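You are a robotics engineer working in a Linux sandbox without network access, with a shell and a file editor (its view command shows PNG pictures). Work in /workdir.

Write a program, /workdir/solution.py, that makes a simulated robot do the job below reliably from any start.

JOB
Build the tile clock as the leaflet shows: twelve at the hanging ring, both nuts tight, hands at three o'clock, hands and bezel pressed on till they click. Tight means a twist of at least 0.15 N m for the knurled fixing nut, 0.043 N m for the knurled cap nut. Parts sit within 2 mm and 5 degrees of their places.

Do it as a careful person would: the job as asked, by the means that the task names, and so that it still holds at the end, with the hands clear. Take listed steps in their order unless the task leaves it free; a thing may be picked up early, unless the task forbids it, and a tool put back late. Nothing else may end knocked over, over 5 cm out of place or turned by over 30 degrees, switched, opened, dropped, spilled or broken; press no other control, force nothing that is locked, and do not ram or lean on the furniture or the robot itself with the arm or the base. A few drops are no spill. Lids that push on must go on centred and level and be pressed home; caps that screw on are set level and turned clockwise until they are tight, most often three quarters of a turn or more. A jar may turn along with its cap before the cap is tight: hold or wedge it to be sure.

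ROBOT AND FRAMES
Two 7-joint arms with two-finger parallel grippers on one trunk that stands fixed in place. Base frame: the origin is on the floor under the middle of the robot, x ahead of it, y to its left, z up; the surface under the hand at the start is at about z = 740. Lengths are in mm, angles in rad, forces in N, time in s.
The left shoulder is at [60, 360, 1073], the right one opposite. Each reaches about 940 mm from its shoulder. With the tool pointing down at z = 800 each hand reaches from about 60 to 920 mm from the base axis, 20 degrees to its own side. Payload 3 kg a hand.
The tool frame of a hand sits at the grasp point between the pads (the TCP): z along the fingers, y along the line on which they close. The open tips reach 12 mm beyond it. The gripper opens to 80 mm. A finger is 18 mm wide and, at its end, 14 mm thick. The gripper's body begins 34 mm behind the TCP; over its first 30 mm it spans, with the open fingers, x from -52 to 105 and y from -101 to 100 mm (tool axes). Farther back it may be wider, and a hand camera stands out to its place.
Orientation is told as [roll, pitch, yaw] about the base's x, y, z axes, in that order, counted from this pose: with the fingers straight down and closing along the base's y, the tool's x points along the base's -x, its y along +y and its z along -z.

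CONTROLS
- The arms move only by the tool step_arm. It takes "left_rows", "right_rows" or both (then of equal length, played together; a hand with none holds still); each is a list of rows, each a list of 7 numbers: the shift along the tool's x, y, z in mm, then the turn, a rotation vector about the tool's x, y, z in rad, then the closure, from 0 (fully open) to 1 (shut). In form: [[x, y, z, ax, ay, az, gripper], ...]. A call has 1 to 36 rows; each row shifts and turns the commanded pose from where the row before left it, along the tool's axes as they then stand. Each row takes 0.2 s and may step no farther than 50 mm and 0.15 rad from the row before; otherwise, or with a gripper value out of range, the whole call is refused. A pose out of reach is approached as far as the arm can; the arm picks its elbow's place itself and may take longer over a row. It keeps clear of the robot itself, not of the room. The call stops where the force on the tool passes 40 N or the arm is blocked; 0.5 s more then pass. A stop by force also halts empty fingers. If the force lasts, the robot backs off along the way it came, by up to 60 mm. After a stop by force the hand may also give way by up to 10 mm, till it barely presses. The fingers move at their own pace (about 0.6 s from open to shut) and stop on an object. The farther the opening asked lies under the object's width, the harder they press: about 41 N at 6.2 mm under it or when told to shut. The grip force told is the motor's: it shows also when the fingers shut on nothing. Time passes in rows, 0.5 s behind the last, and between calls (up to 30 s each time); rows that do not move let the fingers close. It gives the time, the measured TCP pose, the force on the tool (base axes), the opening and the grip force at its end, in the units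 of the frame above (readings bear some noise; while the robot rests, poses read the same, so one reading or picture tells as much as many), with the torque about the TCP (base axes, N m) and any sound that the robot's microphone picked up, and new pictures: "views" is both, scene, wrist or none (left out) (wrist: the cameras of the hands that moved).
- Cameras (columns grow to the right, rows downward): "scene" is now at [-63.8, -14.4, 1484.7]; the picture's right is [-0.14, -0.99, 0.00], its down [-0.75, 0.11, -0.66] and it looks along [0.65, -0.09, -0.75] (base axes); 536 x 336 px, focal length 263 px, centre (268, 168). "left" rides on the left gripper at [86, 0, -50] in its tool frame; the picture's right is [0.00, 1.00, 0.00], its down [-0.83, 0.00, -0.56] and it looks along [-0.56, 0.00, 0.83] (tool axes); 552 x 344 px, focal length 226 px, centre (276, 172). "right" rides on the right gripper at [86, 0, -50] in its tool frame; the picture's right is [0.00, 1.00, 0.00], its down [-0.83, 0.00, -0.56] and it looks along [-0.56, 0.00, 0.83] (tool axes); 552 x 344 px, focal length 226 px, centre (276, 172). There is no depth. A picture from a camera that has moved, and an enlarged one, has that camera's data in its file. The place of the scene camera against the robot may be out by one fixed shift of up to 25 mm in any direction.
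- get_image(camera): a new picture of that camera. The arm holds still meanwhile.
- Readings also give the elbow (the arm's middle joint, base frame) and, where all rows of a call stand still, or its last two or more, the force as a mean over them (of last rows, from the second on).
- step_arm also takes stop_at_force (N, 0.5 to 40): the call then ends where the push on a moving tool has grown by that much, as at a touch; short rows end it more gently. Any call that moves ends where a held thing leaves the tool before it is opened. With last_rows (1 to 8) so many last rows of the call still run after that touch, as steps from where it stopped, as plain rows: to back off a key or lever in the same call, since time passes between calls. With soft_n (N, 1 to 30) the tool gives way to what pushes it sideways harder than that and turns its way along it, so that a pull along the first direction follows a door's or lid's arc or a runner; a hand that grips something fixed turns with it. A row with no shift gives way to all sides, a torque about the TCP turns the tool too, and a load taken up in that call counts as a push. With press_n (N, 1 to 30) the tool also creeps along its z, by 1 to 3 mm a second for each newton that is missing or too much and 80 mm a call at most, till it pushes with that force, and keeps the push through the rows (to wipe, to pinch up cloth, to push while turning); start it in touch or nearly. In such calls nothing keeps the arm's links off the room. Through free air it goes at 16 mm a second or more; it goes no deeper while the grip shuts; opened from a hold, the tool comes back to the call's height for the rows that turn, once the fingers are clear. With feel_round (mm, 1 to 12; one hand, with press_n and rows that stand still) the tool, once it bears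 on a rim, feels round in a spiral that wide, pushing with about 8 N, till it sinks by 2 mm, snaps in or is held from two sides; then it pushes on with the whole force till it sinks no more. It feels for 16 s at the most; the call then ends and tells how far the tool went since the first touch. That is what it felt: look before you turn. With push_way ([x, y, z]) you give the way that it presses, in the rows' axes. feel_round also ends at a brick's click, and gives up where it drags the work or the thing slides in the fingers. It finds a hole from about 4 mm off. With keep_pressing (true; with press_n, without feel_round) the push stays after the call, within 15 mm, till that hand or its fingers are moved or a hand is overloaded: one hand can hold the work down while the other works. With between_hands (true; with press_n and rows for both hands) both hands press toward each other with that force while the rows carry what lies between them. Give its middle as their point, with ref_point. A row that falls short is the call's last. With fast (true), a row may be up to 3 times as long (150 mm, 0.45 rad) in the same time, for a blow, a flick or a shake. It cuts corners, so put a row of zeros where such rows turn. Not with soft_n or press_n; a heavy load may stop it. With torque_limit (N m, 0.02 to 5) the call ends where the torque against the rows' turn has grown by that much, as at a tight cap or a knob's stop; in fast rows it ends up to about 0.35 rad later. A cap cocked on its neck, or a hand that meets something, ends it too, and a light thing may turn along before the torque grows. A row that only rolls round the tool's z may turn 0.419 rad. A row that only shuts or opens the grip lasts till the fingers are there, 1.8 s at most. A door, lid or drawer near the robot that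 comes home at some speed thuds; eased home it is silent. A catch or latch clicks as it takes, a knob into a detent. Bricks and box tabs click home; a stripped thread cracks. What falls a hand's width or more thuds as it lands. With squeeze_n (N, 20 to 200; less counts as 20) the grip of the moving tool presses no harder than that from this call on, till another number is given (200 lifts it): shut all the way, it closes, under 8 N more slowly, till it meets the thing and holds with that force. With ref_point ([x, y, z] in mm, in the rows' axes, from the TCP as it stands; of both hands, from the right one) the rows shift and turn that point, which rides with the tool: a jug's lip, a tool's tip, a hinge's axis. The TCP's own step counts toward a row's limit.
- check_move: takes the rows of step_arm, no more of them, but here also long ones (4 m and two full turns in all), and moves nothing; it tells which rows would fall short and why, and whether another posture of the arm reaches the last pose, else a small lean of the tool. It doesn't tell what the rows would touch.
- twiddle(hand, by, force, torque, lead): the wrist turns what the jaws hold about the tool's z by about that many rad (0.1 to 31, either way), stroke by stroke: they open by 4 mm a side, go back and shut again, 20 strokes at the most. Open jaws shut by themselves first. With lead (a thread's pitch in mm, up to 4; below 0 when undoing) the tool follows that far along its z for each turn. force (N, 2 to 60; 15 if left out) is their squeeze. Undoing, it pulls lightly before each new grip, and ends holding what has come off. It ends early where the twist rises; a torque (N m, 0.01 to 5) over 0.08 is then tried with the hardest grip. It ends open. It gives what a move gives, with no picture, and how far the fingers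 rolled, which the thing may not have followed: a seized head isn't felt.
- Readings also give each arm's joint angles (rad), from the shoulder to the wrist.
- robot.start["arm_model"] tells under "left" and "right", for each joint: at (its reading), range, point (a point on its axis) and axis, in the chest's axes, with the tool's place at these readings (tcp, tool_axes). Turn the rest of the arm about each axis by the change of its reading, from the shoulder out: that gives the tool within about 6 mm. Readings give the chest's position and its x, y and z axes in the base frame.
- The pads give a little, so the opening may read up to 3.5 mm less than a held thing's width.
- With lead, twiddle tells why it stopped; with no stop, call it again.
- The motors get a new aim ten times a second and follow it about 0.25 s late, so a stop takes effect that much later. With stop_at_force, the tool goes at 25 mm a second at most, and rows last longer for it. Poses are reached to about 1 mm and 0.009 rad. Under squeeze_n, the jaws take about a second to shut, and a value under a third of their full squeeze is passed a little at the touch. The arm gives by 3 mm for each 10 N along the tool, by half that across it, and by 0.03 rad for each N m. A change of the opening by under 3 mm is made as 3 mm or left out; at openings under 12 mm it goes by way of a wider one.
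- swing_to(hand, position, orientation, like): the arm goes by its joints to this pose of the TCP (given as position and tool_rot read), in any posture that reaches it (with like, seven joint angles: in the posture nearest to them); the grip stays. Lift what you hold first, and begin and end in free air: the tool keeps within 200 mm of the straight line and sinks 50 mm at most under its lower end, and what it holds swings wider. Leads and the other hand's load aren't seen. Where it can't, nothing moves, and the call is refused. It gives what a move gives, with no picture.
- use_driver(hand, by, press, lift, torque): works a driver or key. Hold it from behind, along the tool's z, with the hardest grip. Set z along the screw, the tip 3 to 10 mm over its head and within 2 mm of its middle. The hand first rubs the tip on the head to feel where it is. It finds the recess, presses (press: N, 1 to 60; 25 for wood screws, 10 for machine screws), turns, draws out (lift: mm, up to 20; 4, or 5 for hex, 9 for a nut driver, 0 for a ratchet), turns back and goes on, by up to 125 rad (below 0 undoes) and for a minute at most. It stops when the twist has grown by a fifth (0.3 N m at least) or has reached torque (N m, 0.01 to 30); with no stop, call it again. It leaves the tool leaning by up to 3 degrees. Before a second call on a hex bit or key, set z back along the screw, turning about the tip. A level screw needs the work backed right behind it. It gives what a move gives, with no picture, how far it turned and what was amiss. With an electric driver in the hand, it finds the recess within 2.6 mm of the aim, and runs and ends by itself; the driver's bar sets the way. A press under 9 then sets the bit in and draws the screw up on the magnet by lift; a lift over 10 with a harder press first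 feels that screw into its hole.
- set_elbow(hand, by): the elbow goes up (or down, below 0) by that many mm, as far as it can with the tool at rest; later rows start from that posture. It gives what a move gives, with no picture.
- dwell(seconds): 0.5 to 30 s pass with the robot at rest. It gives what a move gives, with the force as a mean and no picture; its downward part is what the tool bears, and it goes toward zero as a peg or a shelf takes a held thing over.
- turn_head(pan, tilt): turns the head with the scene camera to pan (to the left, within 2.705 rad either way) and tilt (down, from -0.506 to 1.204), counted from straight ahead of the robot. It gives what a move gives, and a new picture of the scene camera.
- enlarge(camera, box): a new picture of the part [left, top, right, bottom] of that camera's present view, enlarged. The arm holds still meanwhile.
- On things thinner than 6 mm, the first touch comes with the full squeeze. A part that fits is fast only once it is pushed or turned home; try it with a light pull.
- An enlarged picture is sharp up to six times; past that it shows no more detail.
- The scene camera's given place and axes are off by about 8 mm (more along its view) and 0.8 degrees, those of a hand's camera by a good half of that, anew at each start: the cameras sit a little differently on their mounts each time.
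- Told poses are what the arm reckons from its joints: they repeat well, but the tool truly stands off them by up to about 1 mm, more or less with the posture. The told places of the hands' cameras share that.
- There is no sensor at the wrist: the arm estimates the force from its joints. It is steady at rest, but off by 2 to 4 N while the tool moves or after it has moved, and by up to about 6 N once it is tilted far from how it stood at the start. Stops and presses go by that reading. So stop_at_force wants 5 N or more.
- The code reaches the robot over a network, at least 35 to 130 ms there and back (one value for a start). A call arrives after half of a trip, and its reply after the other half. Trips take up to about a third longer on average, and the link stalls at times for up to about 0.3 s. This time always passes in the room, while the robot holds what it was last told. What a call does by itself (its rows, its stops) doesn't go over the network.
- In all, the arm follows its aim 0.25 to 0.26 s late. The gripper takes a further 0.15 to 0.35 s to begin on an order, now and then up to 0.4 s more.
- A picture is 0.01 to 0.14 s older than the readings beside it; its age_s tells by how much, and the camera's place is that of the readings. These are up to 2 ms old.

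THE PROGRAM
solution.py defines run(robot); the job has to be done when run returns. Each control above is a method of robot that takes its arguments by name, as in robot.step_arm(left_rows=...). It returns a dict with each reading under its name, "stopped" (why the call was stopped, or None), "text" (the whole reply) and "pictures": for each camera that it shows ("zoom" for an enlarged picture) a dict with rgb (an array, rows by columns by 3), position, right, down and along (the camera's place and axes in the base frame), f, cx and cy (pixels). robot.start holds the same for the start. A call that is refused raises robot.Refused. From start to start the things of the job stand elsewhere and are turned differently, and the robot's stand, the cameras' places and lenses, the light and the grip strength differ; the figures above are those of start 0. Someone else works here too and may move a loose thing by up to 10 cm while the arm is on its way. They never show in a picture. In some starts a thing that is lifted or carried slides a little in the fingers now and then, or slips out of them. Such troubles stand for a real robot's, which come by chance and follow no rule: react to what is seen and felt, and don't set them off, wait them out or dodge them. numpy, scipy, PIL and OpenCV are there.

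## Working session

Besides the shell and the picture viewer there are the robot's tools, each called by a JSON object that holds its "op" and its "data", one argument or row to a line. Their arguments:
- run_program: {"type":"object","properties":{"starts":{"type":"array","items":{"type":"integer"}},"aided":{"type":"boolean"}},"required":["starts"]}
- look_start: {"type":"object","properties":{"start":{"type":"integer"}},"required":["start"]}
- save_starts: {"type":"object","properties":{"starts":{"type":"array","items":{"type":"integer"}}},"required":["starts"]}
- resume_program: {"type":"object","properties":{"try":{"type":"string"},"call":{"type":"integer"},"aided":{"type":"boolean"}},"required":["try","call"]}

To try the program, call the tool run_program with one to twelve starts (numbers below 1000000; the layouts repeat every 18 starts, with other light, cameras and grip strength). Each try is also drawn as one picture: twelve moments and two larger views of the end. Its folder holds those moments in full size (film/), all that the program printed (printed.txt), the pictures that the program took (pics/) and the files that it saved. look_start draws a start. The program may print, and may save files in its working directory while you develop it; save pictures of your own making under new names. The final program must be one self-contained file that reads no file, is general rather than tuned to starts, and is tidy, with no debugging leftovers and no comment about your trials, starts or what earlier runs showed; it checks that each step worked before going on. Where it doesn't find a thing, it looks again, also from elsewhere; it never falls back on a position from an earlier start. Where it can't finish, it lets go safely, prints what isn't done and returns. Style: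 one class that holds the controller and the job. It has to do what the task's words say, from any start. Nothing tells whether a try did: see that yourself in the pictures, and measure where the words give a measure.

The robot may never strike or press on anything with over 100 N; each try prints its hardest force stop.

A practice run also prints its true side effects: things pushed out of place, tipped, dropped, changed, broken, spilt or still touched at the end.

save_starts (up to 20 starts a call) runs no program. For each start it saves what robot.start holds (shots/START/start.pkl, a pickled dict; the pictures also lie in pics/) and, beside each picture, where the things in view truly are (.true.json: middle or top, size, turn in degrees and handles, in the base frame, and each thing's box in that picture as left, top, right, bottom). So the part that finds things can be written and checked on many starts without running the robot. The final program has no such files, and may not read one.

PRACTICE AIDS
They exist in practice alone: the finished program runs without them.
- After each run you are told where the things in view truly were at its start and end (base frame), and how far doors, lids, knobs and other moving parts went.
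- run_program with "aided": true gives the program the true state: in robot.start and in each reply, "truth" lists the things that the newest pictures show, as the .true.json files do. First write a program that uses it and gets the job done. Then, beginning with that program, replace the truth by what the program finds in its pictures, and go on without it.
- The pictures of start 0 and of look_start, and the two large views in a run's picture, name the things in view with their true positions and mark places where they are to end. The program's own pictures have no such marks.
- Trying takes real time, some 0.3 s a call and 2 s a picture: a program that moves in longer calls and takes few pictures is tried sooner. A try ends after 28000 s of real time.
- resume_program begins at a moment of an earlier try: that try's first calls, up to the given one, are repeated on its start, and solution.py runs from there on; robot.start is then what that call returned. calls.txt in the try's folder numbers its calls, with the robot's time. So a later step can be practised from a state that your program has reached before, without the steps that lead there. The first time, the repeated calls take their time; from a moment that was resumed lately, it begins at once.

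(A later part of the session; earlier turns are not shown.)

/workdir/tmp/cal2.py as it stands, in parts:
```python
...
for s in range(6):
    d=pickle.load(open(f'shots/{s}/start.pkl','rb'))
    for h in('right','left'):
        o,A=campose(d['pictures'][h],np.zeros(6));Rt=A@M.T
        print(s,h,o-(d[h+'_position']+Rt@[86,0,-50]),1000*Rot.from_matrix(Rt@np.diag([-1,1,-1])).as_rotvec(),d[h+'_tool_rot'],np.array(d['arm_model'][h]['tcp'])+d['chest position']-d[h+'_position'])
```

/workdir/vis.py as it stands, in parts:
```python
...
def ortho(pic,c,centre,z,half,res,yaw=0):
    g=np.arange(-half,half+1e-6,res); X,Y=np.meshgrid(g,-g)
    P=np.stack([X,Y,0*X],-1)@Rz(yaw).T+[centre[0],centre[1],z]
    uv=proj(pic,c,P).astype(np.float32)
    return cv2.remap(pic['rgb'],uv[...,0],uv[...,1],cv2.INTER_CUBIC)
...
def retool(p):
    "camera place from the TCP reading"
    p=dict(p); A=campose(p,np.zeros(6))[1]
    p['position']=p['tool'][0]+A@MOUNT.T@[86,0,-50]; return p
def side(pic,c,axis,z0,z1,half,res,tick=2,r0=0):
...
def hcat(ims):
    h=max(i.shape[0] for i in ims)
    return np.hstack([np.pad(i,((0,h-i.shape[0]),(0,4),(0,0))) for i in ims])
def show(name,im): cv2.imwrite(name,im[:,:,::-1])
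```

View /workdir/tmp/a.png

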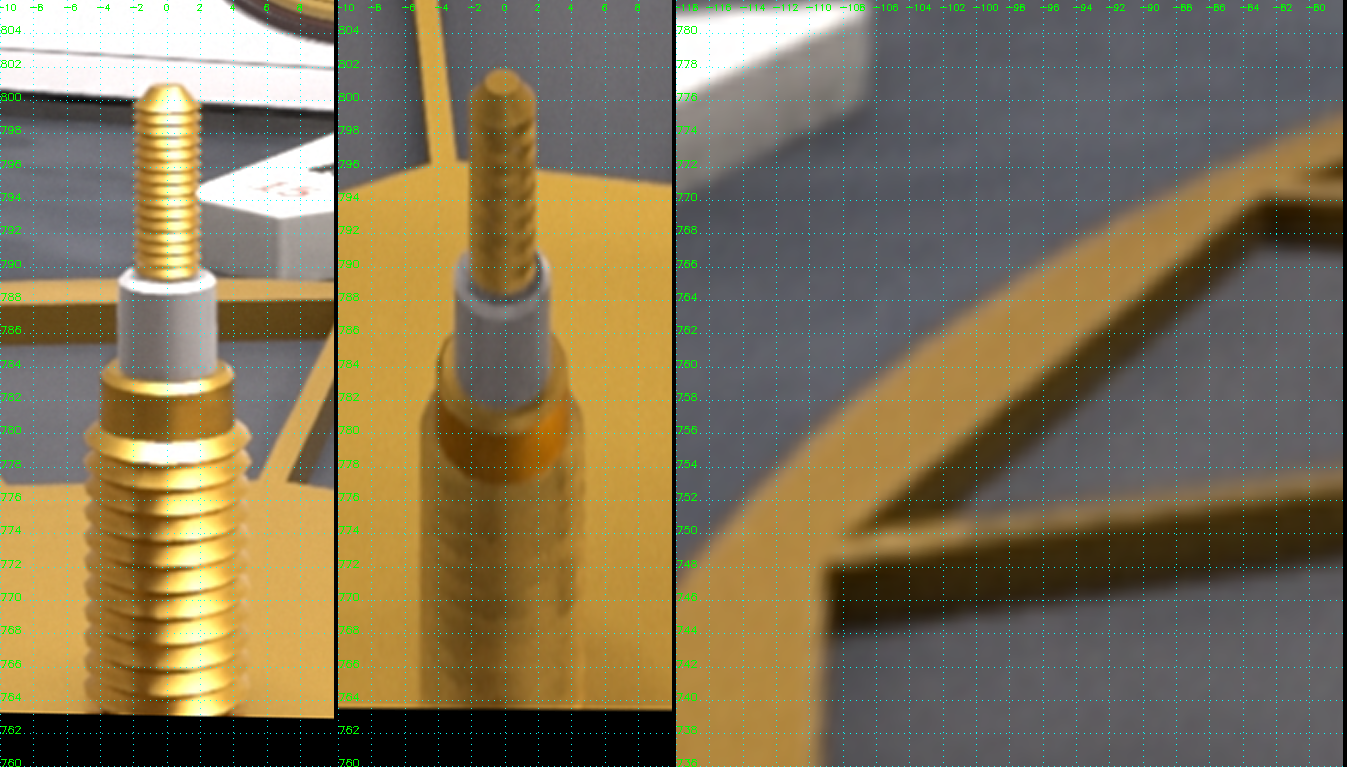

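```bash
cd /workdir
cat > tmp/lay.py <<'E'
import sys; sys.path.insert(0,'/workdir')
from vis import *
import json
ims=[]
for s in range(18):
    d=pickle.load(open(f'shots/{s}/start.pkl','rb'))
    p=d['pictures']['scene']
    im=ortho(p,np.zeros(6),[700,0],740,720,4,-np.pi/2)[70:290]
    for sh in(360,-360): cv2.circle(im,(int(180-sh/4),int(180+640/4-70)),int(790/4),(0,255,0),1)
    for y in(500,600): im[::4,int(180-y/4)]=(255,0,0)
    for x in(800,900,1000): im[int(110-(x-700)/4),::4]=(255,0,0)
    cv2.putText(im,str(s),(5,15),0,.5,(255,0,0),2)
    ims.append(im)
ims+=[ims[0]*0]*2
show('tmp/a.png',np.vstack([np.hstack(ims[i:i+4]) for i in range(0,20,4)]))
E
rm tmp/a.png; python3 tmp/lay.py
```

```text
(no output)
```

View /workdir/tmp/a.png

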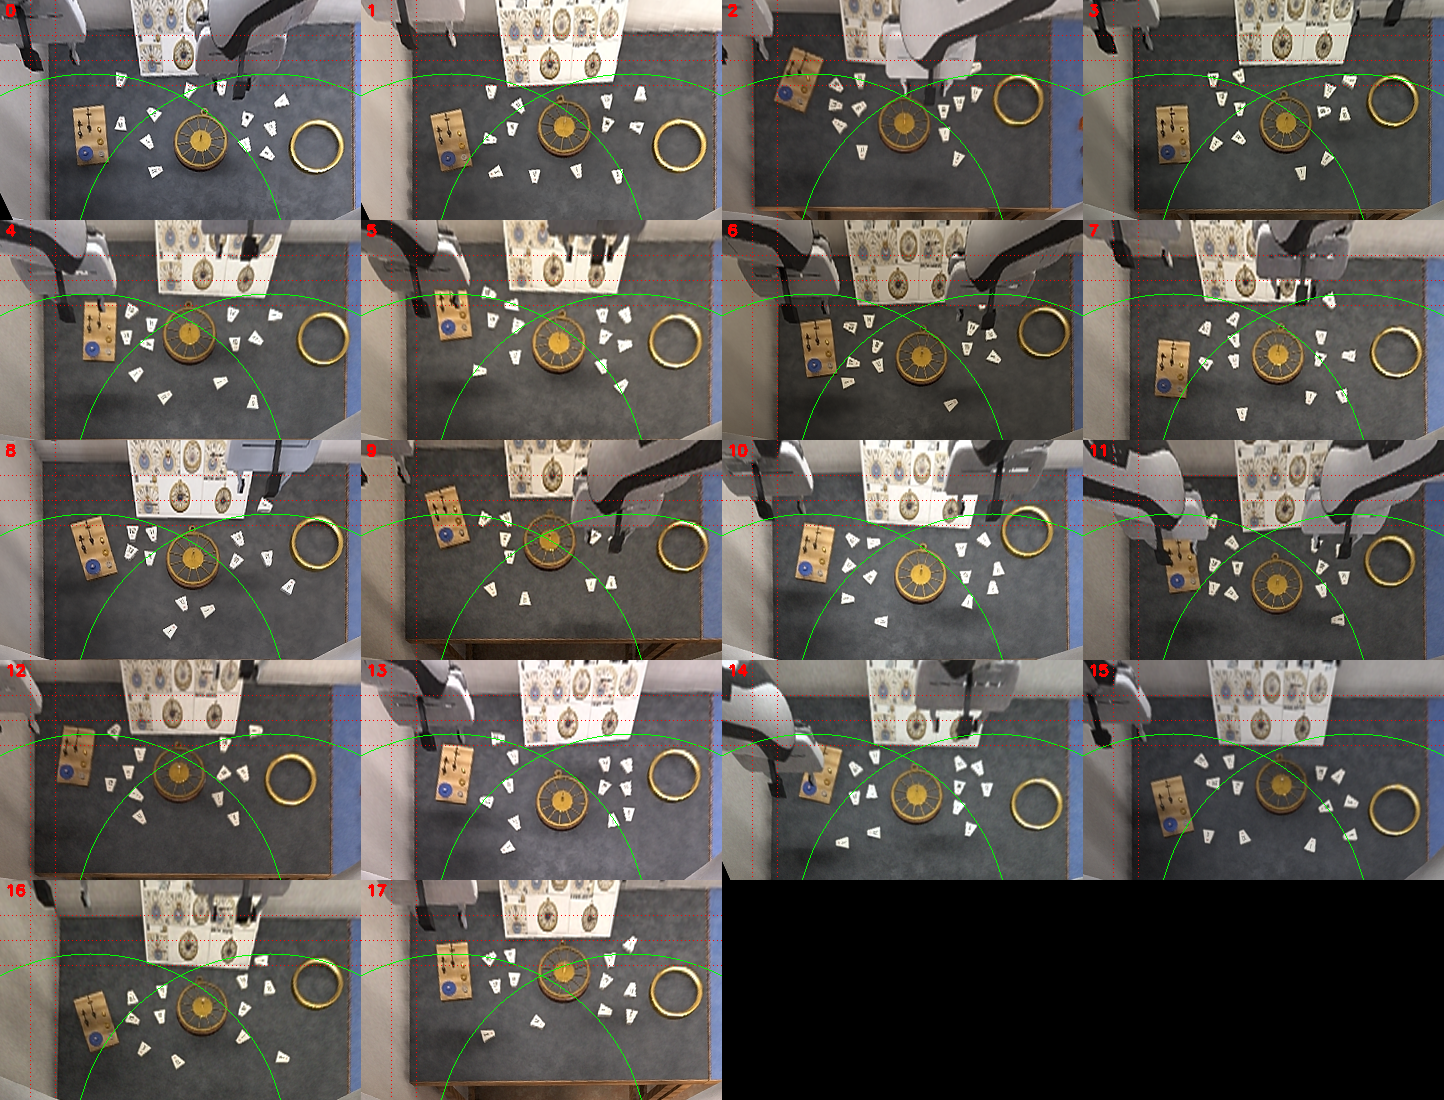

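```bash
cd /workdir
cat > clock.py <<'E'
"""Builds the tile clock with two arms, guided by the hand cameras. Lengths in mm, angles in rad."""
import cv2
import numpy as np
from scipy.ndimage import gaussian_filter, map_coordinates
from scipy.optimize import least_squares, linear_sum_assignment
from scipy.spatial.transform import Rotation

HANDS = ("left", "right")
SIDE = {"left": 1.0, "right": -1.0}
FINGERS_DOWN = np.diag([-1.0, 1.0, -1.0, 1.0])
CAMERA_MOUNT = np.array([[0, -0.8268, -0.5625, 86], [1, 0, 0, 0], [0, -0.5625, 0.8268, -50], [0, 0, 0, 1]])
HOUR = np.pi / 6
DIAL_HEIGHT = 24.0


def frame(x=0.0, y=0.0, z=0.0, yaw=0.0):
    c, s = np.cos(yaw), np.sin(yaw)
    return np.array([[c, -s, 0, x], [s, c, 0, y], [0, 0, 1, z], [0, 0, 0, 1]], float)


def twist(six):
    """The frame for a shift and a rotation vector."""
    pose = frame(*six[:3])
    pose[:3, :3] = Rotation.from_rotvec(six[3:]).as_matrix()
    return pose


def untwist(pose):
    return np.r_[pose[:3, 3], Rotation.from_matrix(pose[:3, :3]).as_rotvec()]


inv = np.linalg.inv


def carry(pose, points):
    return np.asarray(points, float) @ pose[:3, :3].T + pose[:3, 3]


def wrap(angle):
    return (angle + np.pi) % (2 * np.pi) - np.pi


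def heading(pose):
    return np.arctan2(-pose[0, 1], pose[1, 1])


def upright(x, y, z, yaw=0.0, lean=0.0):
    """A tool pose; a positive lean points the fingers away from the camera's side."""
    return frame(x, y, z, yaw) @ FINGERS_DOWN @ twist([0, 0, 0, 0, -lean, 0])


def wedge(inner, outer, gap):
    """Corners of one hour's sector between two distances from the spindle, a gap short of its borders."""
    near, far = np.array([inner, outer]) * np.tan(HOUR / 2) - gap / np.cos(HOUR / 2)
    return np.array([[inner, -near], [outer, -far], [outer, far], [inner, near]])


def polygon_edges(corners, z, spacing):
    """Rows of point, outward normal and tangent along an anticlockwise polygon."""
    rows = []
    for a, b in zip(corners, np.roll(corners, -1, 0)):
        length = np.linalg.norm(b - a)
        dx, dy = (b - a) / length
        for t in np.linspace(2 / length, 1 - 2 / length, max(2, int(length / spacing))):
            rows.append([*(a + t * (b - a)), z, dy, -dx, 0, dx, dy, 0])
    return np.array(rows)


def circle_edges(radius, z, count=60, sign=1):
    a = np.linspace(0, 2 * np.pi, count, endpoint=False)
    c, s, o = np.cos(a), np.sin(a), np.zeros(count)
    return np.c_[radius * c, radius * s, o + z, sign * c, sign * s, o, -s, c, o]


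def moved(pose, edges):
    return np.c_[carry(pose, edges[:, :3]), edges[:, 3:6] @ pose[:3, :3].T, edges[:, 6:] @ pose[:3, :3].T]


TILE = wedge(40, 90, 1.6) - [65, 0]
POCKET = wedge(39.2, 90.6, 1.0)
POCKET_EDGES = polygon_edges(POCKET, 0, 5) * [1, 1, 1, -1, -1, 1, 1, 1, 1]
POCKET_EDGES[POCKET_EDGES[:, 0] < 39.3, 2] = -0.3
DIAL_EDGES = np.vstack([moved(frame(yaw=h * HOUR), POCKET_EDGES) for h in range(12)])


class ClockBuilder:
    def __init__(self, robot):
        self.robot = robot
        self.now = robot.start
        self.closure = {hand: 0.0 for hand in HANDS}
        self.mount = {hand: CAMERA_MOUNT for hand in HANDS}
        self.lens = {hand: robot.start["pictures"][hand] for hand in HANDS}
        self.table = 740.0

    # ---------------------------------------------------------------- moving

    def act(self, control, **args):
        reply = getattr(self.robot, control)(**args)
        if "left_position" in reply:
            self.now = reply
        return reply

    def tool(self, hand):
        pose = frame(*self.now[hand + "_position"])
        pose[:3, :3] = Rotation.from_euler("xyz", self.now[hand + "_tool_rot"]).as_matrix()
        return pose @ FINGERS_DOWN

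    def shoulder(self, hand):
        return np.array([60.0, 360.0 * SIDE[hand], 1073.0])

    def wrist_turn(self, hand, pose):
        """How far the last joint stands from the middle of its range."""
        dx, dy = pose[:2, 3] - self.shoulder(hand)[:2]
        return wrap(heading(pose) - np.arctan2(dy, dx) + SIDE[hand] * np.pi / 4)

    def between(self, hand, start, goal, step=45.0):
        """Poses from start to goal that turn the way round which the wrist allows."""
        ends = []
        for pose in (start, goal):
            dx, dy = pose[:2, 3] - self.shoulder(hand)[:2]
            yaw = self.wrist_turn(hand, pose) + np.arctan2(dy, dx) - SIDE[hand] * np.pi / 4
            ends.append(np.r_[pose[:3, 3], yaw, untwist(inv(upright(0, 0, 0, yaw)) @ pose)[3:]])
        change = ends[1] - ends[0]
        count = int(max(np.linalg.norm(change[:3]) / step, np.linalg.norm(change[3:]) / 0.13)) + 1
        return [upright(*p[:4]) @ twist(np.r_[0, 0, 0, p[4:]]) for p in np.linspace(*ends, count + 1)[1:]]

    def rows(self, hand, poses):
        before = [self.tool(hand)] + poses[:-1]
        return [untwist(inv(a) @ b).tolist() + [self.closure[hand]] for a, b in zip(before, poses)]

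    def move(self, hand, *goals, step=45.0, **options):
        """Goes through the goals in straight lines; tells why it was stopped, if it was."""
        poses = [self.tool(hand)]
        for goal in goals:
            poses += self.between(hand, poses[-1], goal, step)
        for first in range(1, len(poses), 36):
            rows = self.rows(hand, poses[first:first + 36])
            stopped = self.act("step_arm", **{hand + "_rows": rows}, **options)["stopped"]
            if stopped:
                return stopped
        return None

    def jaws(self, hand, opening, **options):
        self.closure[hand] = float(np.clip(1 - opening / 80, 0, 1))
        self.act("step_arm", **{hand + "_rows": [[0.0] * 6 + [self.closure[hand]]] * 2}, **options)
        return self.now[hand + "_gripper_width"]

    # ---------------------------------------------------------------- seeing

    def look(self, hand, points=None, margin=0.0):
        """A picture from a hand's camera, enlarged round the points where some are given."""
        if points is None:
            picture = self.act("get_image", camera=hand)["pictures"][hand]
        else:
            lens = self.lens[hand]
            size = np.array(lens["rgb"].shape[1::-1], float)
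            points = np.reshape(points, (-1, 3))
            points = np.vstack([points + [x, y, 0] for x in (-margin, margin) for y in (-margin, margin)])
            uv = self.project({**lens, "eye": self.tool(hand) @ self.mount[hand]}, points)
            uv = np.clip(uv, 0, size)
            half = size / 2 * np.clip(np.max(np.ptp(uv, axis=0) / size), 1 / 6, 0.99)
            middle = np.clip((uv.min(0) + uv.max(0)) / 2, half, size - half)
            box = np.r_[middle - half, middle + half].tolist()
            picture = self.act("enlarge", camera=hand, box=box)["pictures"]["zoom"]
        tool = self.tool(hand)
        axes = np.array([picture["right"], picture["down"], picture["along"]], float).T
        tool[:3, :3] = Rotation.from_matrix(axes @ CAMERA_MOUNT[:3, :3].T).as_matrix()
        return {**picture, "hand": hand, "tool": tool, "eye": tool @ self.mount[hand],
                "opening": self.now[hand + "_gripper_width"]}

    @staticmethod
    def project(view, points):
        seen = carry(inv(view["eye"]), points)
        depth = np.maximum(seen[..., 2:], 1.0)
        return seen[..., :2] / depth * view["f"] + [view["cx"] - 0.5, view["cy"] - 0.5]

    def plan_view(self, view, pose, half, grain):
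        """The picture as it lies on the plane of a pose: x along the columns, y along the rows."""
        x, y = np.meshgrid(*[np.arange(-h, h + grain / 2, grain) for h in half])
        uv = self.project(view, carry(pose, np.dstack([x, y, 0 * x]))).astype(np.float32)
        return cv2.remap(view["rgb"], uv[..., 0], uv[..., 1], cv2.INTER_LINEAR)
E
cat > solution.py <<'E'
import sys,os; sys.path.insert(0,'/workdir')
from clock import *
import pickle
def run(robot):
    sys.stdout=open('log.txt','w',buffering=1)
    b=ClockBuilder(robot)
    V=[]
    def keep(tag,v): v['tag']=tag; v.pop('truth',None); V.append(v)
    T={t['name']:t for t in robot.start['truth']}
    c=T['round walnut clock case']; yaw=np.radians(c['yaw']+90)
    C=frame(*c['centre'][:2],764,yaw)@frame(-16)
    for h in HANDS:
        y=230 if h=='left' else -280
        for x in (660,400):
            print(b.move(h,upright(x,y,1080))); keep('survey',b.look(h))
        for n,t in T.items():
            if 'tile' in n and (t['centre'][1]>-60)==(h=='left'): keep(n,b.look(h,t['centre'],40))
    park={'left':upright(380,330,950),'right':upright(380,-420,950)}
    for h in HANDS: b.move(h,park[h])
    for h in HANDS:
        d=C[:2,3]-b.shoulder(h)[:2]; az=np.arctan2(d[1],d[0])
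        s=SIDE[h]
        for yaw,lean,z,back,off in ((0,0,150,130,0),(-1.9*s,0,130,120,0),(1.2*s,0,130,120,0),(0,.55,110,190,0),(0,-.3,120,60,0),(0,0,70,110,0)):
            a=az+yaw
            eye=C[:3,3]+[-back*np.cos(a),-back*np.sin(a),z+50]
            P=upright(0,0,0,a,lean); P[:3,3]=eye-P[:3,:3]@[86,0,-50]
            print(h,P[:3,3].round(),b.move(h,P),b.now[h+'_joint angles'])
            keep('calib',b.look(h,C[:3,3],100))
        b.move(h,park[h])
    pickle.dump((V,T),open('views.pkl','wb'))
E
```

```text
(no output)
```

{"op": "run_program", "data": {
  "starts": [0,3,6],
  "aided": true
}}

```text
start 0: the program ran to its end; ended at 56 s after 48 calls; force stops 0; side effects: none; picture: runs/008_start0/film.png
truly, at the start (base frame, mm): round walnut clock case middle [574.0, -77.0, 770.0], turned -97.0 degrees; hour one tile middle [549.0, -252.0, 745.0], turned -66.0 degrees; hour two tile middle [512.0, -338.0, 745.0], turned -39.0 degrees; hour three tile middle [767.0, -30.0, 745.0], turned -116.0 degrees; hour four tile middle [649.0, -255.0, 745.0], turned -110.0 degrees; hour five tile middle [716.0, -389.0, 745.0], turned -154.0 degrees; hour six tile middle [682.0, 110.0, 745.0], turned 139.0 degrees; hour seven tile middle [775.0, -158.0, 745.0], turned -83.0 degrees; hour eight tile middle [815.0, 240.0, 745.0], turned -103.0 degrees; hour nine tile middle [611.0, -352.0, 745.0], turned -71.0 degrees; hour ten tile middle [567.0, 131.0, 745.0], turned -56.0 degrees; hour eleven tile middle [456.0, 100.0, 745.0], turned 19.0 degrees; hour twelve tile middle [645.0, 237.0, 745.0], turned 84.0 degrees; blue centre disc middle [522.0, 375.0, 760.0], turned -86.0 degrees; thick steel washer middle [519.0, 313.0, 758.0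], turned -86.0 degrees; knurled fixing nut middle [567.0, 316.0, 757.0], turned -86.0 degrees
truly, at the end (base frame, mm): round walnut clock case middle [574.0, -77.0, 770.0], turned -97.0 degrees; hour one tile middle [549.0, -252.0, 745.0], turned -66.0 degrees; hour two tile middle [512.0, -338.0, 745.0], turned -39.0 degrees; hour three tile middle [767.0, -30.0, 745.0], turned -116.0 degrees; hour four tile middle [649.0, -255.0, 745.0], turned -110.0 degrees; hour five tile middle [716.0, -389.0, 745.0], turned -154.0 degrees; hour six tile middle [682.0, 110.0, 745.0], turned 139.0 degrees; hour seven tile middle [775.0, -158.0, 745.0], turned -83.0 degrees; hour eight tile middle [815.0, 240.0, 745.0], turned -103.0 degrees; hour nine tile middle [611.0, -352.0, 745.0], turned -71.0 degrees; hour ten tile middle [567.0, 131.0, 745.0], turned -56.0 degrees; hour eleven tile middle [456.0, 100.0, 745.0], turned 19.0 degrees; hour twelve tile middle [645.0, 237.0, 745.0], turned 84.0 degrees; blue centre disc middle [522.0, 375.0, 760.0], turned -86.0 degrees; thick steel washer middle [519.0, 313.0, 758.0], turned -86.0 degrees; knurled fixing nut middle [567.0, 316.0, 757.0], turned -86.0 degrees

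start 3: the program ran to its end; ended at 60 s after 48 calls; force stops 0; side effects: none; picture: runs/008_start3/film.png
truly, at the start (base frame, mm): round walnut clock case middle [648.0, -83.0, 770.0], turned -87.0 degrees; hour one tile middle [443.0, -149.0, 745.0], turned -79.0 degrees; hour two tile middle [499.0, -248.0, 745.0], turned -126.0 degrees; hour three tile middle [698.0, 100.0, 745.0], turned -90.0 degrees; hour four tile middle [692.0, -241.0, 745.0], turned 10.0 degrees; hour five tile middle [817.0, -341.0, 745.0], turned 160.0 degrees; hour six tile middle [828.0, 98.0, 745.0], turned -65.0 degrees; hour seven tile middle [771.0, -257.0, 745.0], turned -112.0 degrees; hour eight tile middle [814.0, 206.0, 745.0], turned -91.0 degrees; hour nine tile middle [683.0, -320.0, 745.0], turned 96.0 degrees; hour ten tile middle [557.0, 200.0, 745.0], turned -125.0 degrees; hour eleven tile middle [581.0, 100.0, 745.0], turned -41.0 degrees; hour twelve tile middle [739.0, 172.0, 745.0], turned -91.0 degrees; blue centre disc middle [520.0, 385.0, 760.0], turned -87.0 degrees; thick steel washer middle [515.0, 323.0, 758.0], turned -87.0 degrees; knurled fixing nut middle [563.0, 325.0, 757.0], turned -87.0 degrees
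truly, at the end (base frame, mm): round walnut clock case middle [648.0, -83.0, 770.0], turned -87.0 degrees; hour one tile middle [443.0, -149.0, 745.0], turned -79.0 degrees; hour two tile middle [499.0, -248.0, 745.0], turned -126.0 degrees; hour three tile middle [698.0, 100.0, 745.0], turned -90.0 degrees; hour four tile middle [692.0, -241.0, 745.0], turned 10.0 degrees; hour five tile middle [817.0, -341.0, 745.0], turned 160.0 degrees; hour six tile middle [828.0, 98.0, 745.0], turned -65.0 degrees; hour seven tile middle [771.0, -257.0, 745.0], turned -112.0 degrees; hour eight tile middle [814.0, 206.0, 745.0], turned -91.0 degrees; hour nine tile middle [683.0, -320.0, 745.0], turned 96.0 degrees; hour ten tile middle [557.0, 200.0, 745.0], turned -125.0 degrees; hour eleven tile middle [581.0, 100.0, 745.0], turned -41.0 degrees; hour twelve tile middle [739.0, 172.0, 745.0], turned -91.0 degrees; blue centre disc middle [520.0, 385.0, 760.0], turned -87.0 degrees; thick steel washer middle [515.0, 323.0, 758.0], turned -87.0 degrees; knurled fixing nut middle [563.0, 325.0, 757.0], turned -87.0 degrees

start 6: the program ran to its end; ended at 52 s after 48 calls; force stops 0; side effects: none; picture: runs/008_start6/film.png
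truly, at the start (base frame, mm): round walnut clock case middle [602.0, -61.0, 770.0], turned -93.0 degrees; hour one tile middle [404.0, -183.0, 745.0], turned 32.0 degrees; hour two tile middle [590.0, -357.0, 745.0], turned -34.0 degrees; hour three tile middle [640.0, 123.0, 745.0], turned -110.0 degrees; hour four tile middle [629.0, -245.0, 745.0], turned -93.0 degrees; hour five tile middle [817.0, -306.0, 745.0], turned -85.0 degrees; hour six tile middle [744.0, 153.0, 745.0], turned -90.0 degrees; hour seven tile middle [709.0, -264.0, 745.0], turned -112.0 degrees; hour eight tile middle [724.0, 232.0, 745.0], turned 165.0 degrees; hour nine tile middle [693.0, -338.0, 745.0], turned 105.0 degrees; hour ten tile middle [496.0, 237.0, 745.0], turned 12.0 degrees; hour eleven tile middle [561.0, 112.0, 745.0], turned -71.0 degrees; hour twelve tile middle [574.0, 216.0, 745.0], turned -12.0 degrees; blue centre disc middle [558.0, 371.0, 760.0], turned -83.0 degrees; thick steel washer middle [557.0, 309.0, 758.0], turned -83.0 degrees; knurled fixing nut middle [605.0, 314.0, 757.0], turned -83.0 degrees
truly, at the end (base frame, mm): round walnut clock case middle [602.0, -61.0, 770.0], turned -93.0 degrees; hour one tile middle [404.0, -183.0, 745.0], turned 32.0 degrees; hour two tile middle [590.0, -357.0, 745.0], turned -34.0 degrees; hour three tile middle [640.0, 123.0, 745.0], turned -110.0 degrees; hour four tile middle [629.0, -245.0, 745.0], turned -93.0 degrees; hour five tile middle [817.0, -306.0, 745.0], turned -85.0 degrees; hour six tile middle [744.0, 153.0, 745.0], turned -90.0 degrees; hour seven tile middle [709.0, -264.0, 745.0], turned -112.0 degrees; hour eight tile middle [724.0, 232.0, 745.0], turned 165.0 degrees; hour nine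 tile middle [693.0, -338.0, 745.0], turned 105.0 degrees; hour ten tile middle [496.0, 237.0, 745.0], turned 12.0 degrees; hour eleven tile middle [561.0, 112.0, 745.0], turned -71.0 degrees; hour twelve tile middle [574.0, 216.0, 745.0], turned -12.0 degrees; blue centre disc middle [558.0, 371.0, 760.0], turned -83.0 degrees; thick steel washer middle [557.0, 309.0, 758.0], turned -83.0 degrees; knurled fixing nut middle [605.0, 314.0, 757.0], turned -83.0 degrees
```

```bash
cd /workdir; cat runs/008_start3/log.txt; cat > tmp/t1.py <<'E'
import sys; sys.path.insert(0,'/workdir')
from clock import *
import pickle
from vis import show
b=ClockBuilder.__new__(ClockBuilder)
rows=[]
for s in (0,3,6):
    V,T=pickle.load(open(f'runs/008_start{s}/views.pkl','rb'))
    ims={}
    for v in V:
        if 'tile' in v['tag']:
            t=T[v['tag']]
            im=b.plan_view(v,frame(*t['centre'][:2],750,np.radians(t['yaw'])),(30,32),.5)[::-1]
            ims[list(T).index(v['tag'])]=im
    rows.append(np.hstack([ims[k] for k in sorted(ims)]))
    if s==6: rows.append(np.hstack([cv2.resize(v['rgb'],(363,226)) for v in V if v['tag']=='survey']))
    if s==6: rows.append(np.hstack([cv2.resize(v['rgb'],(242,151)) for v in V if v['tag']=='calib'][:6]))
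show('tmp/a.png',np.vstack(rows))
E
rm tmp/a.png; python3 tmp/t1.py
```

```text
None
None
None
None
left [597. -57. 914.] None [0.429, 0.588, 0.272, 1.667, -0.187, 0.915, 0.115]
left [660. -65. 894.] None [0.225, 0.86, 0.548, 1.354, -0.471, 1.059, -1.714]
left [ 603. -101.  894.] None [0.688, 0.693, 0.021, 1.515, -0.016, 0.925, 1.262]
left [560. -28. 926.] None [0.435, 0.346, 0.162, 2.241, -0.456, 0.021, 0.358]
left [638. -88. 861.] None [0.525, 1.126, 0.29, 0.815, -0.248, 1.529, 0.08]
left [613. -69. 834.] None [0.407, 0.789, 0.305, 1.566, -0.295, 0.833, 0.169]
right [ 592. -103.  914.] None [0.298, 0.33, 0.154, 2.061, -0.066, 0.754, 0.045]
right [ 656. -108.  894.] None [0.014, 0.553, 0.426, 1.824, -0.302, 0.831, -1.77]
right [607. -61. 894.] None [0.574, 0.447, -0.075, 1.937, 0.044, 0.752, 1.229]
right [ 550. -123.  926.] None [0.349, 0.155, -0.009, 2.538, -0.562, -0.113, 0.471]
right [639. -81. 861.] None [0.161, 0.749, 0.365, 1.525, -0.255, 1.223, 0.147]
right [610. -94. 834.] None [0.099, 0.571, 0.358, 1.974, -0.318, 0.649, 0.209]
```

View /workdir/tmp/a.png

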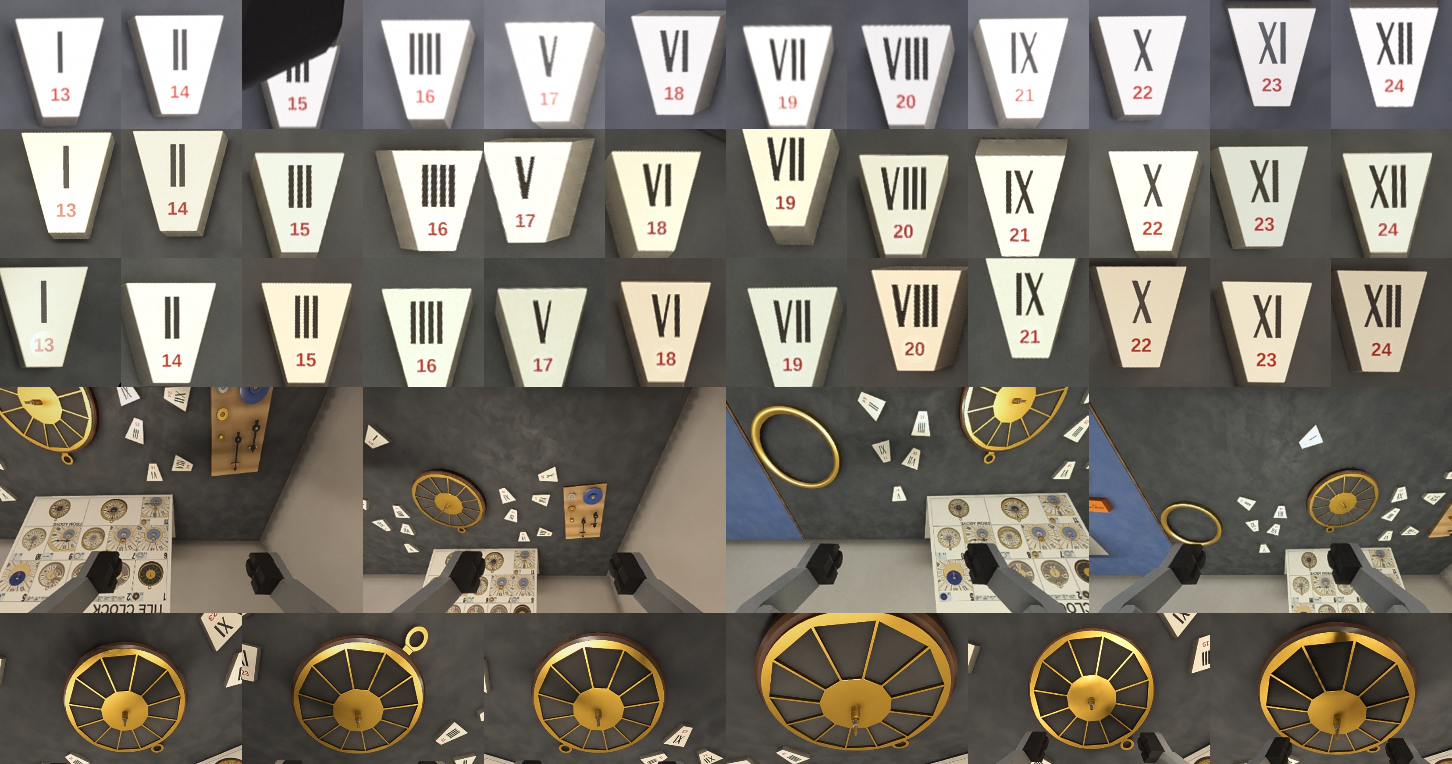

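```bash
cd /workdir; cat >> clock.py <<'E'

    def match(self, view, shade, edges, span):
        """Where the shade falls most steeply across each edge, within span mm of its expected place."""
        uv = self.project(view, edges[:, :3])
        along = self.project(view, edges[:, :3] + 0.1 * edges[:, 6:]) - uv
        across = along[:, ::-1] * [1, -1] / np.linalg.norm(along, axis=1, keepdims=True)
        outward = self.project(view, edges[:, :3] + 0.1 * edges[:, 3:6]) - uv
        across *= np.sign(np.sum(outward * across, 1, keepdims=True))
        scale = view["f"] / np.maximum(carry(inv(view["eye"]), edges[:, :3])[:, 2], 1.0)
        reach = max(2.5, span * np.median(scale))
        steps = np.arange(-reach - 1, reach + 1.25, 0.5)
        at = uv[:, None] + steps[:, None] * across[:, None]
        profile = map_coordinates(shade, [at[..., 1], at[..., 0]], order=1, cval=np.nan)
        fall = profile[:, :-2] - profile[:, 2:]
        shown = ~np.isnan(fall).any(1)
        fall = np.nan_to_num(fall)
        peak = np.clip(fall.argmax(1), 1, fall.shape[1] - 2)
        before, top, after = (fall[np.arange(len(fall)), peak + k] for k in (-1, 0, 1))
        offset = steps[peak + 1] + 0.25 * (before - after) / np.minimum(before - 2 * top + after, -1e-6)
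        found = shown & (top > 3) & (top >= before) & (top >= after)
        return {"uv": (uv + offset[:, None] * across)[found], "across": (across / scale[:, None])[found],
                "found": found, "shown": int(shown.sum())}

    def misses(self, view, points, matched):
        """How far, in mm, the points lie from the edges they were matched to."""
        return np.sum((self.project(view, points) - matched["uv"]) * matched["across"], 1)

    @staticmethod
    def softened(misses, scale):
        ratio = misses / scale
        return np.sign(ratio) * np.sqrt(np.log1p(ratio * ratio))

    def shade(self, view, weights):
        return gaussian_filter(view["rgb"] @ np.array(weights, float), 0.9)

    def fit(self, view, weights, outline, pose, slack, spans):
        """Fits a part's outline to a picture.

        outline(pose) gives the edges in sight, in the part's frame; slack is the play allowed on each of the
        part's six axes. Gives the pose, the share of the edges that agree with it, and their matches.
        """
        shade = self.shade(view, weights)
        change = np.zeros(6)
        for span in spans:
            now = pose @ twist(change * slack)
            edges = outline(now)
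            if len(edges) < 8:
                return pose, 0.0, None
            matched = self.match(view, shade, moved(now, edges), span)
            matched["points"] = points = edges[matched["found"], :3]
            if len(points) < 8:
                return pose, 0.0, None
            change = least_squares(lambda x: np.r_[self.softened(self.misses(
                view, carry(pose @ twist(x * slack), points), matched), 0.05 + span / 8), x], change, max_nfev=15).x
        pose = pose @ twist(change * slack)
        misses = self.misses(view, carry(pose, points), matched)
        pixel = np.linalg.norm(matched["across"], axis=1)
        return pose, np.sum(np.abs(misses) < 0.25 + 0.7 * pixel) / matched["shown"], matched
E
cat > tmp/t2.py <<'E'
import sys; sys.path.insert(0,'/workdir')
from clock import *
import pickle,time
np.set_printoptions(precision=2,suppress=True,linewidth=170)
b=ClockBuilder.__new__(ClockBuilder)
out={}
for s in (0,3,6):
  V,T=pickle.load(open(f'runs/008_start{s}/views.pkl','rb'))
  c=T['round walnut clock case']; C=frame(*c['centre'][:2],764,np.radians(c['yaw']+90))@frame(-16)
  for mode in ('tcp','cam'):
   for h in HANDS:
    vs=[dict(v) for v in V if v['tag']=='calib' and v['hand']==h]
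    if mode=='cam':
        for v in vs:
            v['tool']=v['tool'].copy(); v['tool'][:3,3]=v['position']-v['tool'][:3,:3]@[86,0,-50]; v['eye']=v['tool']@CAMERA_MOUNT
    t=time.time()
    F=[b.fit(v,(.6,.4,0),lambda p:DIAL_EDGES,C,np.array([5,5,5,.02,.02,.03]),(8,4,2,1)) for v in vs]
    def res(x,use,split=False):
        r=[b.misses({**v,'eye':v['tool']@CAMERA_MOUNT@twist(x[:6])},carry(C@twist(x[6:12]),f[2]['points']),f[2])-x[12]*np.linalg.norm(f[2]['across'],axis=1) for k,(v,f) in enumerate(zip(vs,F)) if k in use]
        if split: return r
        return np.r_[b.softened(np.concatenate(r),.3)*.3,x[:3]/5,x[3:6]/.01,x[9:11]/.003,x[8]/5]
    for use in (range(6),(0,1,2,3),(0,1,2,5)):
        x=least_squares(res,np.zeros(13),args=(use,),x_scale='jac').x
        M=CAMERA_MOUNT@twist(x[:6])
        print(s,mode,h,len(use),M[:3,3],CAMERA_MOUNT[:3,:3]@x[3:6]*1000,(C@twist(x[6:12]))[:3,3],x[9:11]*1000,round(x[12],2),np.array([np.median(abs(r)) for r in res(x,range(6),True)]))
        if len(use)==6 and mode=='tcp': out[s,h]=M; 
    if mode=='tcp': print('     share',np.array([f[1] for f in F]),round(time.time()-t,1))
pickle.dump(out,open('tmp/mounts.pkl','wb'))
E
python3 tmp/t2.py
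```

```text
0 tcp left 6 [ 87.06  -0.11 -55.93] [-0.63  3.    4.96] [558.24 -74.55 763.76] [ 1.5  -0.24] -0.42 [0.07 0.09 0.11 0.08 0.18 0.1 ]
0 tcp left 4 [ 87.13   0.07 -55.64] [0.02 3.13 5.22] [558.27 -74.59 763.39] [ 1.66 -0.23] -0.4 [0.09 0.08 0.09 0.05 0.32 0.07]
0 tcp left 4 [ 87.11   0.37 -53.77] [-0.72  3.22  8.86] [558.27 -74.6  761.51] [ 1.19 -0.17] -0.41 [0.08 0.08 0.08 0.7  0.65 0.06]
     share [0.97 1.   1.   1.   0.95 0.97] 0.3
0 tcp right 6 [ 87.53   0.96 -56.18] [1.67 2.66 0.07] [558.43 -74.89 764.02] [-0.87 -0.3 ] -0.6 [0.08 0.13 0.13 0.07 0.07 0.11]
0 tcp right 4 [ 87.65   0.31 -55.98] [-0.69  1.66 -1.2 ] [558.43 -74.84 764.11] [-0.1   0.01] -0.59 [0.09 0.09 0.1  0.06 0.14 0.26]
0 tcp right 4 [ 87.57   1.1  -54.28] [2.01 2.71 0.64] [558.44 -74.89 762.06] [-0.45 -0.36] -0.59 [0.09 0.12 0.14 0.68 0.39 0.1 ]
     share [0.76 0.88 0.78 0.97 0.77 0.92] 0.3
0 cam left 6 [ 86.59  -1.03 -55.4 ] [-0.82  4.28 -3.4 ] [559.3  -75.08 764.98] [1.17 1.17] -0.42 [0.07 0.1  0.11 0.09 0.14 0.15]
0 cam left 4 [ 86.69  -0.74 -55.16] [ 0.24  3.65 -2.9 ] [559.32 -75.11 764.9 ] [0.73 1.21] -0.4 [0.07 0.08 0.1  0.08 0.15 0.2 ]
0 cam left 4 [ 86.54  -1.34 -54.01] [-2.8   4.4  -2.73] [559.32 -75.09 763.64] [2.02 0.03] -0.41 [0.08 0.1  0.09 0.44 0.39 0.09]
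0 cam right 6 [ 87.61   0.66 -54.55] [ 1.84  0.81 -0.89] [557.64 -74.69 761.78] [-0.54 -1.26] -0.61 [0.08 0.09 0.11 0.1  0.1  0.09]
0 cam right 4 [ 87.54   0.18 -54.42] [ 0.04  1.51 -1.64] [557.64 -74.64 761.49] [-0.37 -0.38] -0.6 [0.08 0.08 0.09 0.07 0.19 0.16]
0 cam right 4 [ 87.58   0.75 -54.35] [1.41 0.98 0.6 ] [557.66 -74.68 761.61] [ 0.09 -1.24] -0.6 [0.07 0.09 0.11 0.1  0.16 0.08]
3 tcp left 6 [ 83.87  -1.58 -47.69] [-3.53 -7.55 -9.05] [631.7  -83.92 764.02] [-1.13 -0.34] -0.34 [0.19 0.1  0.15 0.14 0.38 0.12]
3 tcp left 4 [ 83.73  -0.72 -47.41] [-0.32 -5.93 -7.6 ] [631.69 -84.   763.36] [-2.31  1.96] -0.32 [0.17 0.08 0.1  0.09 0.62 0.31]
3 tcp left 4 [ 83.89  -2.8  -49.42] [ -1.72  -7.42 -22.65] [631.72 -83.97 765.7 ] [-0.76 -0.47] -0.32 [0.15 0.08 0.09 0.89 0.29 0.09]
     share [1.   1.   1.   0.99 1.   0.99] 0.3
3 tcp right 6 [ 90.62   2.85 -48.69] [ 1.85  2.53 -3.09] [631.35 -83.4  763.9 ] [-0.53 -0.02] -0.3 [0.09 0.08 0.08 0.06 0.1  0.07]
3 tcp right 4 [ 90.66   2.84 -48.71] [ 1.89  2.6  -3.28] [631.35 -83.41 763.83] [-0.64  0.01] -0.3 [0.08 0.08 0.08 0.06 0.12 0.07]
3 tcp right 4 [ 90.68   2.67 -49.72] [ 2.28  2.48 -5.26] [631.35 -83.41 764.87] [-0.67 -0.05] -0.3 [0.08 0.08 0.08 0.36 0.21 0.07]
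     share [1. 1. 1. 1. 1. 1.] 0.3
3 cam left 6 [ 83.33   0.69 -46.91] [-0.95 -5.38  7.07] [630.66 -84.18 764.69] [-0.35 -0.03] -0.32 [0.08 0.1  0.08 0.07 0.11 0.08]
3 cam left 4 [ 83.08   1.06 -47.04] [ 0.43 -4.06  7.77] [630.63 -84.19 764.63] [-0.27  0.95] -0.32 [0.08 0.09 0.08 0.07 0.18 0.14]
3 cam left 4 [ 83.32   0.12 -47.71] [ 1.23 -5.49 -1.28] [630.67 -84.17 765.55] [-1.54  1.14] -0.32 [0.08 0.08 0.09 0.47 0.16 0.08]
3 cam right 6 [ 90.36   2.41 -48.02] [ 2.34  2.28 -6.1 ] [632.28 -83.14 762.52] [-1.   -0.42] -0.31 [0.06 0.08 0.09 0.07 0.07 0.09]
3 cam right 4 [ 90.27   2.54 -48.04] [ 2.93  3.09 -6.1 ] [632.29 -83.15 762.34] [-1.54 -0.18] -0.3 [0.06 0.08 0.08 0.06 0.08 0.13]
3 cam right 4 [ 90.37   2.38 -49.82] [ 1.39  2.25 -5.04] [632.29 -83.14 764.35] [-0.37 -0.14] -0.31 [0.06 0.08 0.08 0.69 0.29 0.08]
6 tcp left 6 [ 82.85  -1.5  -44.17] [ 5.38 -6.72 -1.85] [585.11 -61.28 763.72] [-1.71  1.03] -0.32 [0.09 0.08 0.07 0.07 0.07 0.08]
6 tcp left 4 [ 82.73  -1.35 -44.38] [ 5.7  -6.22 -0.99] [585.09 -61.26 763.86] [-0.99  0.99] -0.31 [0.08 0.08 0.08 0.06 0.13 0.11]
6 tcp left 4 [ 82.84  -0.63 -47.58] [ 4.98 -6.82  6.16] [585.08 -61.24 767.17] [-1.89  1.16] -0.32 [0.07 0.08 0.07 1.21 0.73 0.07]
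     share [1. 1. 1. 1. 1. 1.] 0.3
6 tcp right 6 [ 79.98   3.04 -47.83] [ 0.45 -4.32  5.77] [585.86 -60.59 763.69] [-0.51  0.44] -0.34 [0.08 0.09 0.08 0.06 0.07 0.07]
6 tcp right 4 [ 79.82   3.12 -47.94] [ 0.79 -3.33  5.79] [585.86 -60.61 763.63] [-1.11  0.89] -0.33 [0.07 0.08 0.08 0.06 0.08 0.11]
6 tcp right 4 [ 80.     2.15 -49.59] [ 2.12 -4.3  -4.91] [585.84 -60.58 765.49] [-1.11 -0.07] -0.34 [0.06 0.08 0.07 0.76 0.34 0.07]
     share [1.   1.   1.   1.   1.   0.99] 0.3
6 cam left 6 [ 82.81  -2.86 -43.36] [  3.61  -8.   -11.03] [584.21 -62.07 765.21] [-2.51  0.19] -0.32 [0.1  0.09 0.15 0.08 0.11 0.07]
6 cam left 4 [ 82.35  -2.68 -43.98] [  4.59  -5.54 -11.08] [584.12 -62.06 765.38] [-2.33  1.94] -0.31 [0.08 0.08 0.1  0.08 0.33 0.29]
6 cam left 4 [ 82.76  -3.14 -44.77] [  3.02  -8.24 -12.51] [584.16 -62.07 766.69] [-1.82  0.22] -0.32 [0.08 0.08 0.12 0.37 0.42 0.1 ]
6 cam right 6 [ 79.29   3.55 -46.9 ] [ 2.79 -2.65  8.92] [586.43 -59.6  761.75] [-1.77  0.93] -0.34 [0.13 0.1  0.17 0.1  0.11 0.11]
6 cam right 4 [ 79.69   3.61 -46.56] [ 2.89 -4.39  9.34] [586.48 -59.59 761.6 ] [-0.89  0.89] -0.33 [0.14 0.08 0.12 0.08 0.19 0.17]
6 cam right 4 [ 79.24   4.38 -49.13] [ 3.3  -2.31 15.16] [586.45 -59.6  763.94] [-1.97  0.14] -0.34 [0.14 0.09 0.13 0.94 0.37 0.06]
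```

```bash
cd /workdir
cat > tmp/m2.py <<'E'
import sys; sys.path.insert(0,'/workdir')
from vis import *
from clock import CAMERA_MOUNT,untwist,inv
np.set_printoptions(precision=2,suppress=True,linewidth=170)
p7=[retool(p) for p in pickle.load(open('runs/007_start0/pics.pkl','rb'))]
M=pickle.load(open('tmp/mounts.pkl','rb'))
cL=untwist(inv(CAMERA_MOUNT)@M[0,'left']);cR=untwist(inv(CAMERA_MOUNT)@M[0,'right'])
a=np.radians(4)
B=[589,345]
if __name__=='__main__':
  ims=[ortho(p7[7],cL,[605,345],760,120,.4,a-np.pi/2)[:,150:-130]]
  im=ims[0]
  W=np.array([519,313]);U=np.array([np.cos(a),np.sin(a)]);V=np.array([-np.sin(a),np.cos(a)])
  for k,(i,u,v) in enumerate(((12,90,73),(13,118,37))):
    c=W+U*(u+25)+V*v
    o=ortho(p7[i],cL,c,759,60,.2,a-np.pi/2)[:,200:400]
    o[::50,::4]=(0,255,0);o[::4,::50]=(0,255,0)
    ims.append(o)
  c=W+U*96
  ims.append(np.vstack([ortho(p7[i],cL,W+U*u,z,15,.1,a-np.pi/2) for i,u,z in((11,96,762),(10,48,761))]))
  show('tmp/a.png',hcat(ims))
E
rm tmp/a.png; python3 tmp/m2.py
```

```text
(no output)
```

View /workdir/tmp/a.png

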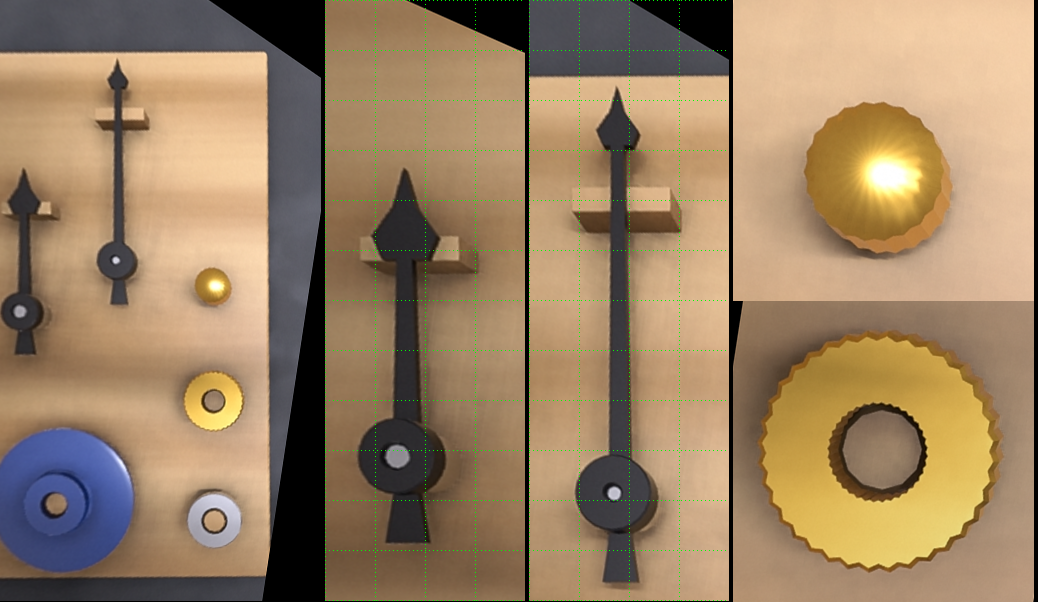

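```bash
cd /workdir; cat > tmp/m3.py <<'E'
import sys; sys.path.insert(0,'/workdir');sys.path.insert(0,'/workdir/tmp')
from m2 import *
a=np.radians(4)
W=np.array([519,313]);U=np.array([np.cos(a),np.sin(a)]);V=np.array([-np.sin(a),np.cos(a)])
P={'cap':W+U*94,'nut':W+U*48,'washer':W,'disc':W+U*7+V*62,'hour':W+U*84+V*77,'min':W+U*105+V*39}
r1=[side(p7[25],cL,P['cap'],746,772,10,.08),side(p7[24],cL,P['nut'],746,772,14,.08),side(p7[22],cL,P['washer'],746,772,13,.08),side(p7[23],cL,P['disc'],746,772,17,.08,r0=-15)]
r2=[side(p7[25],cL,P['hour'],746,772,20,.08,r0=-2),side(p7[25],cL,P['min'],746,772,20,.08),side(p7[24],cL,P['hour'],746,772,12,.08,r0=4)]
r3=[side(p7[33],cR,[565,-540],730,770,16,.12,r0=-98),side(p7[33],cR,[565,-540],730,770,16,.12,r0=98),ortho(p7[31],cR,[565,-540],752,116,.7,0),ortho(p7[32],cR,[565,-540],752,116,.7,0)]
R=[hcat(r) for r in (r1,r2,r3)];w=max(r.shape[1] for r in R)
show('tmp/a.png',np.vstack([np.pad(r,((0,0),(0,w-r.shape[1]),(0,0))) for r in R]))
E
rm tmp/a.png; python3 tmp/m3.py
```

```text
(no output)
```

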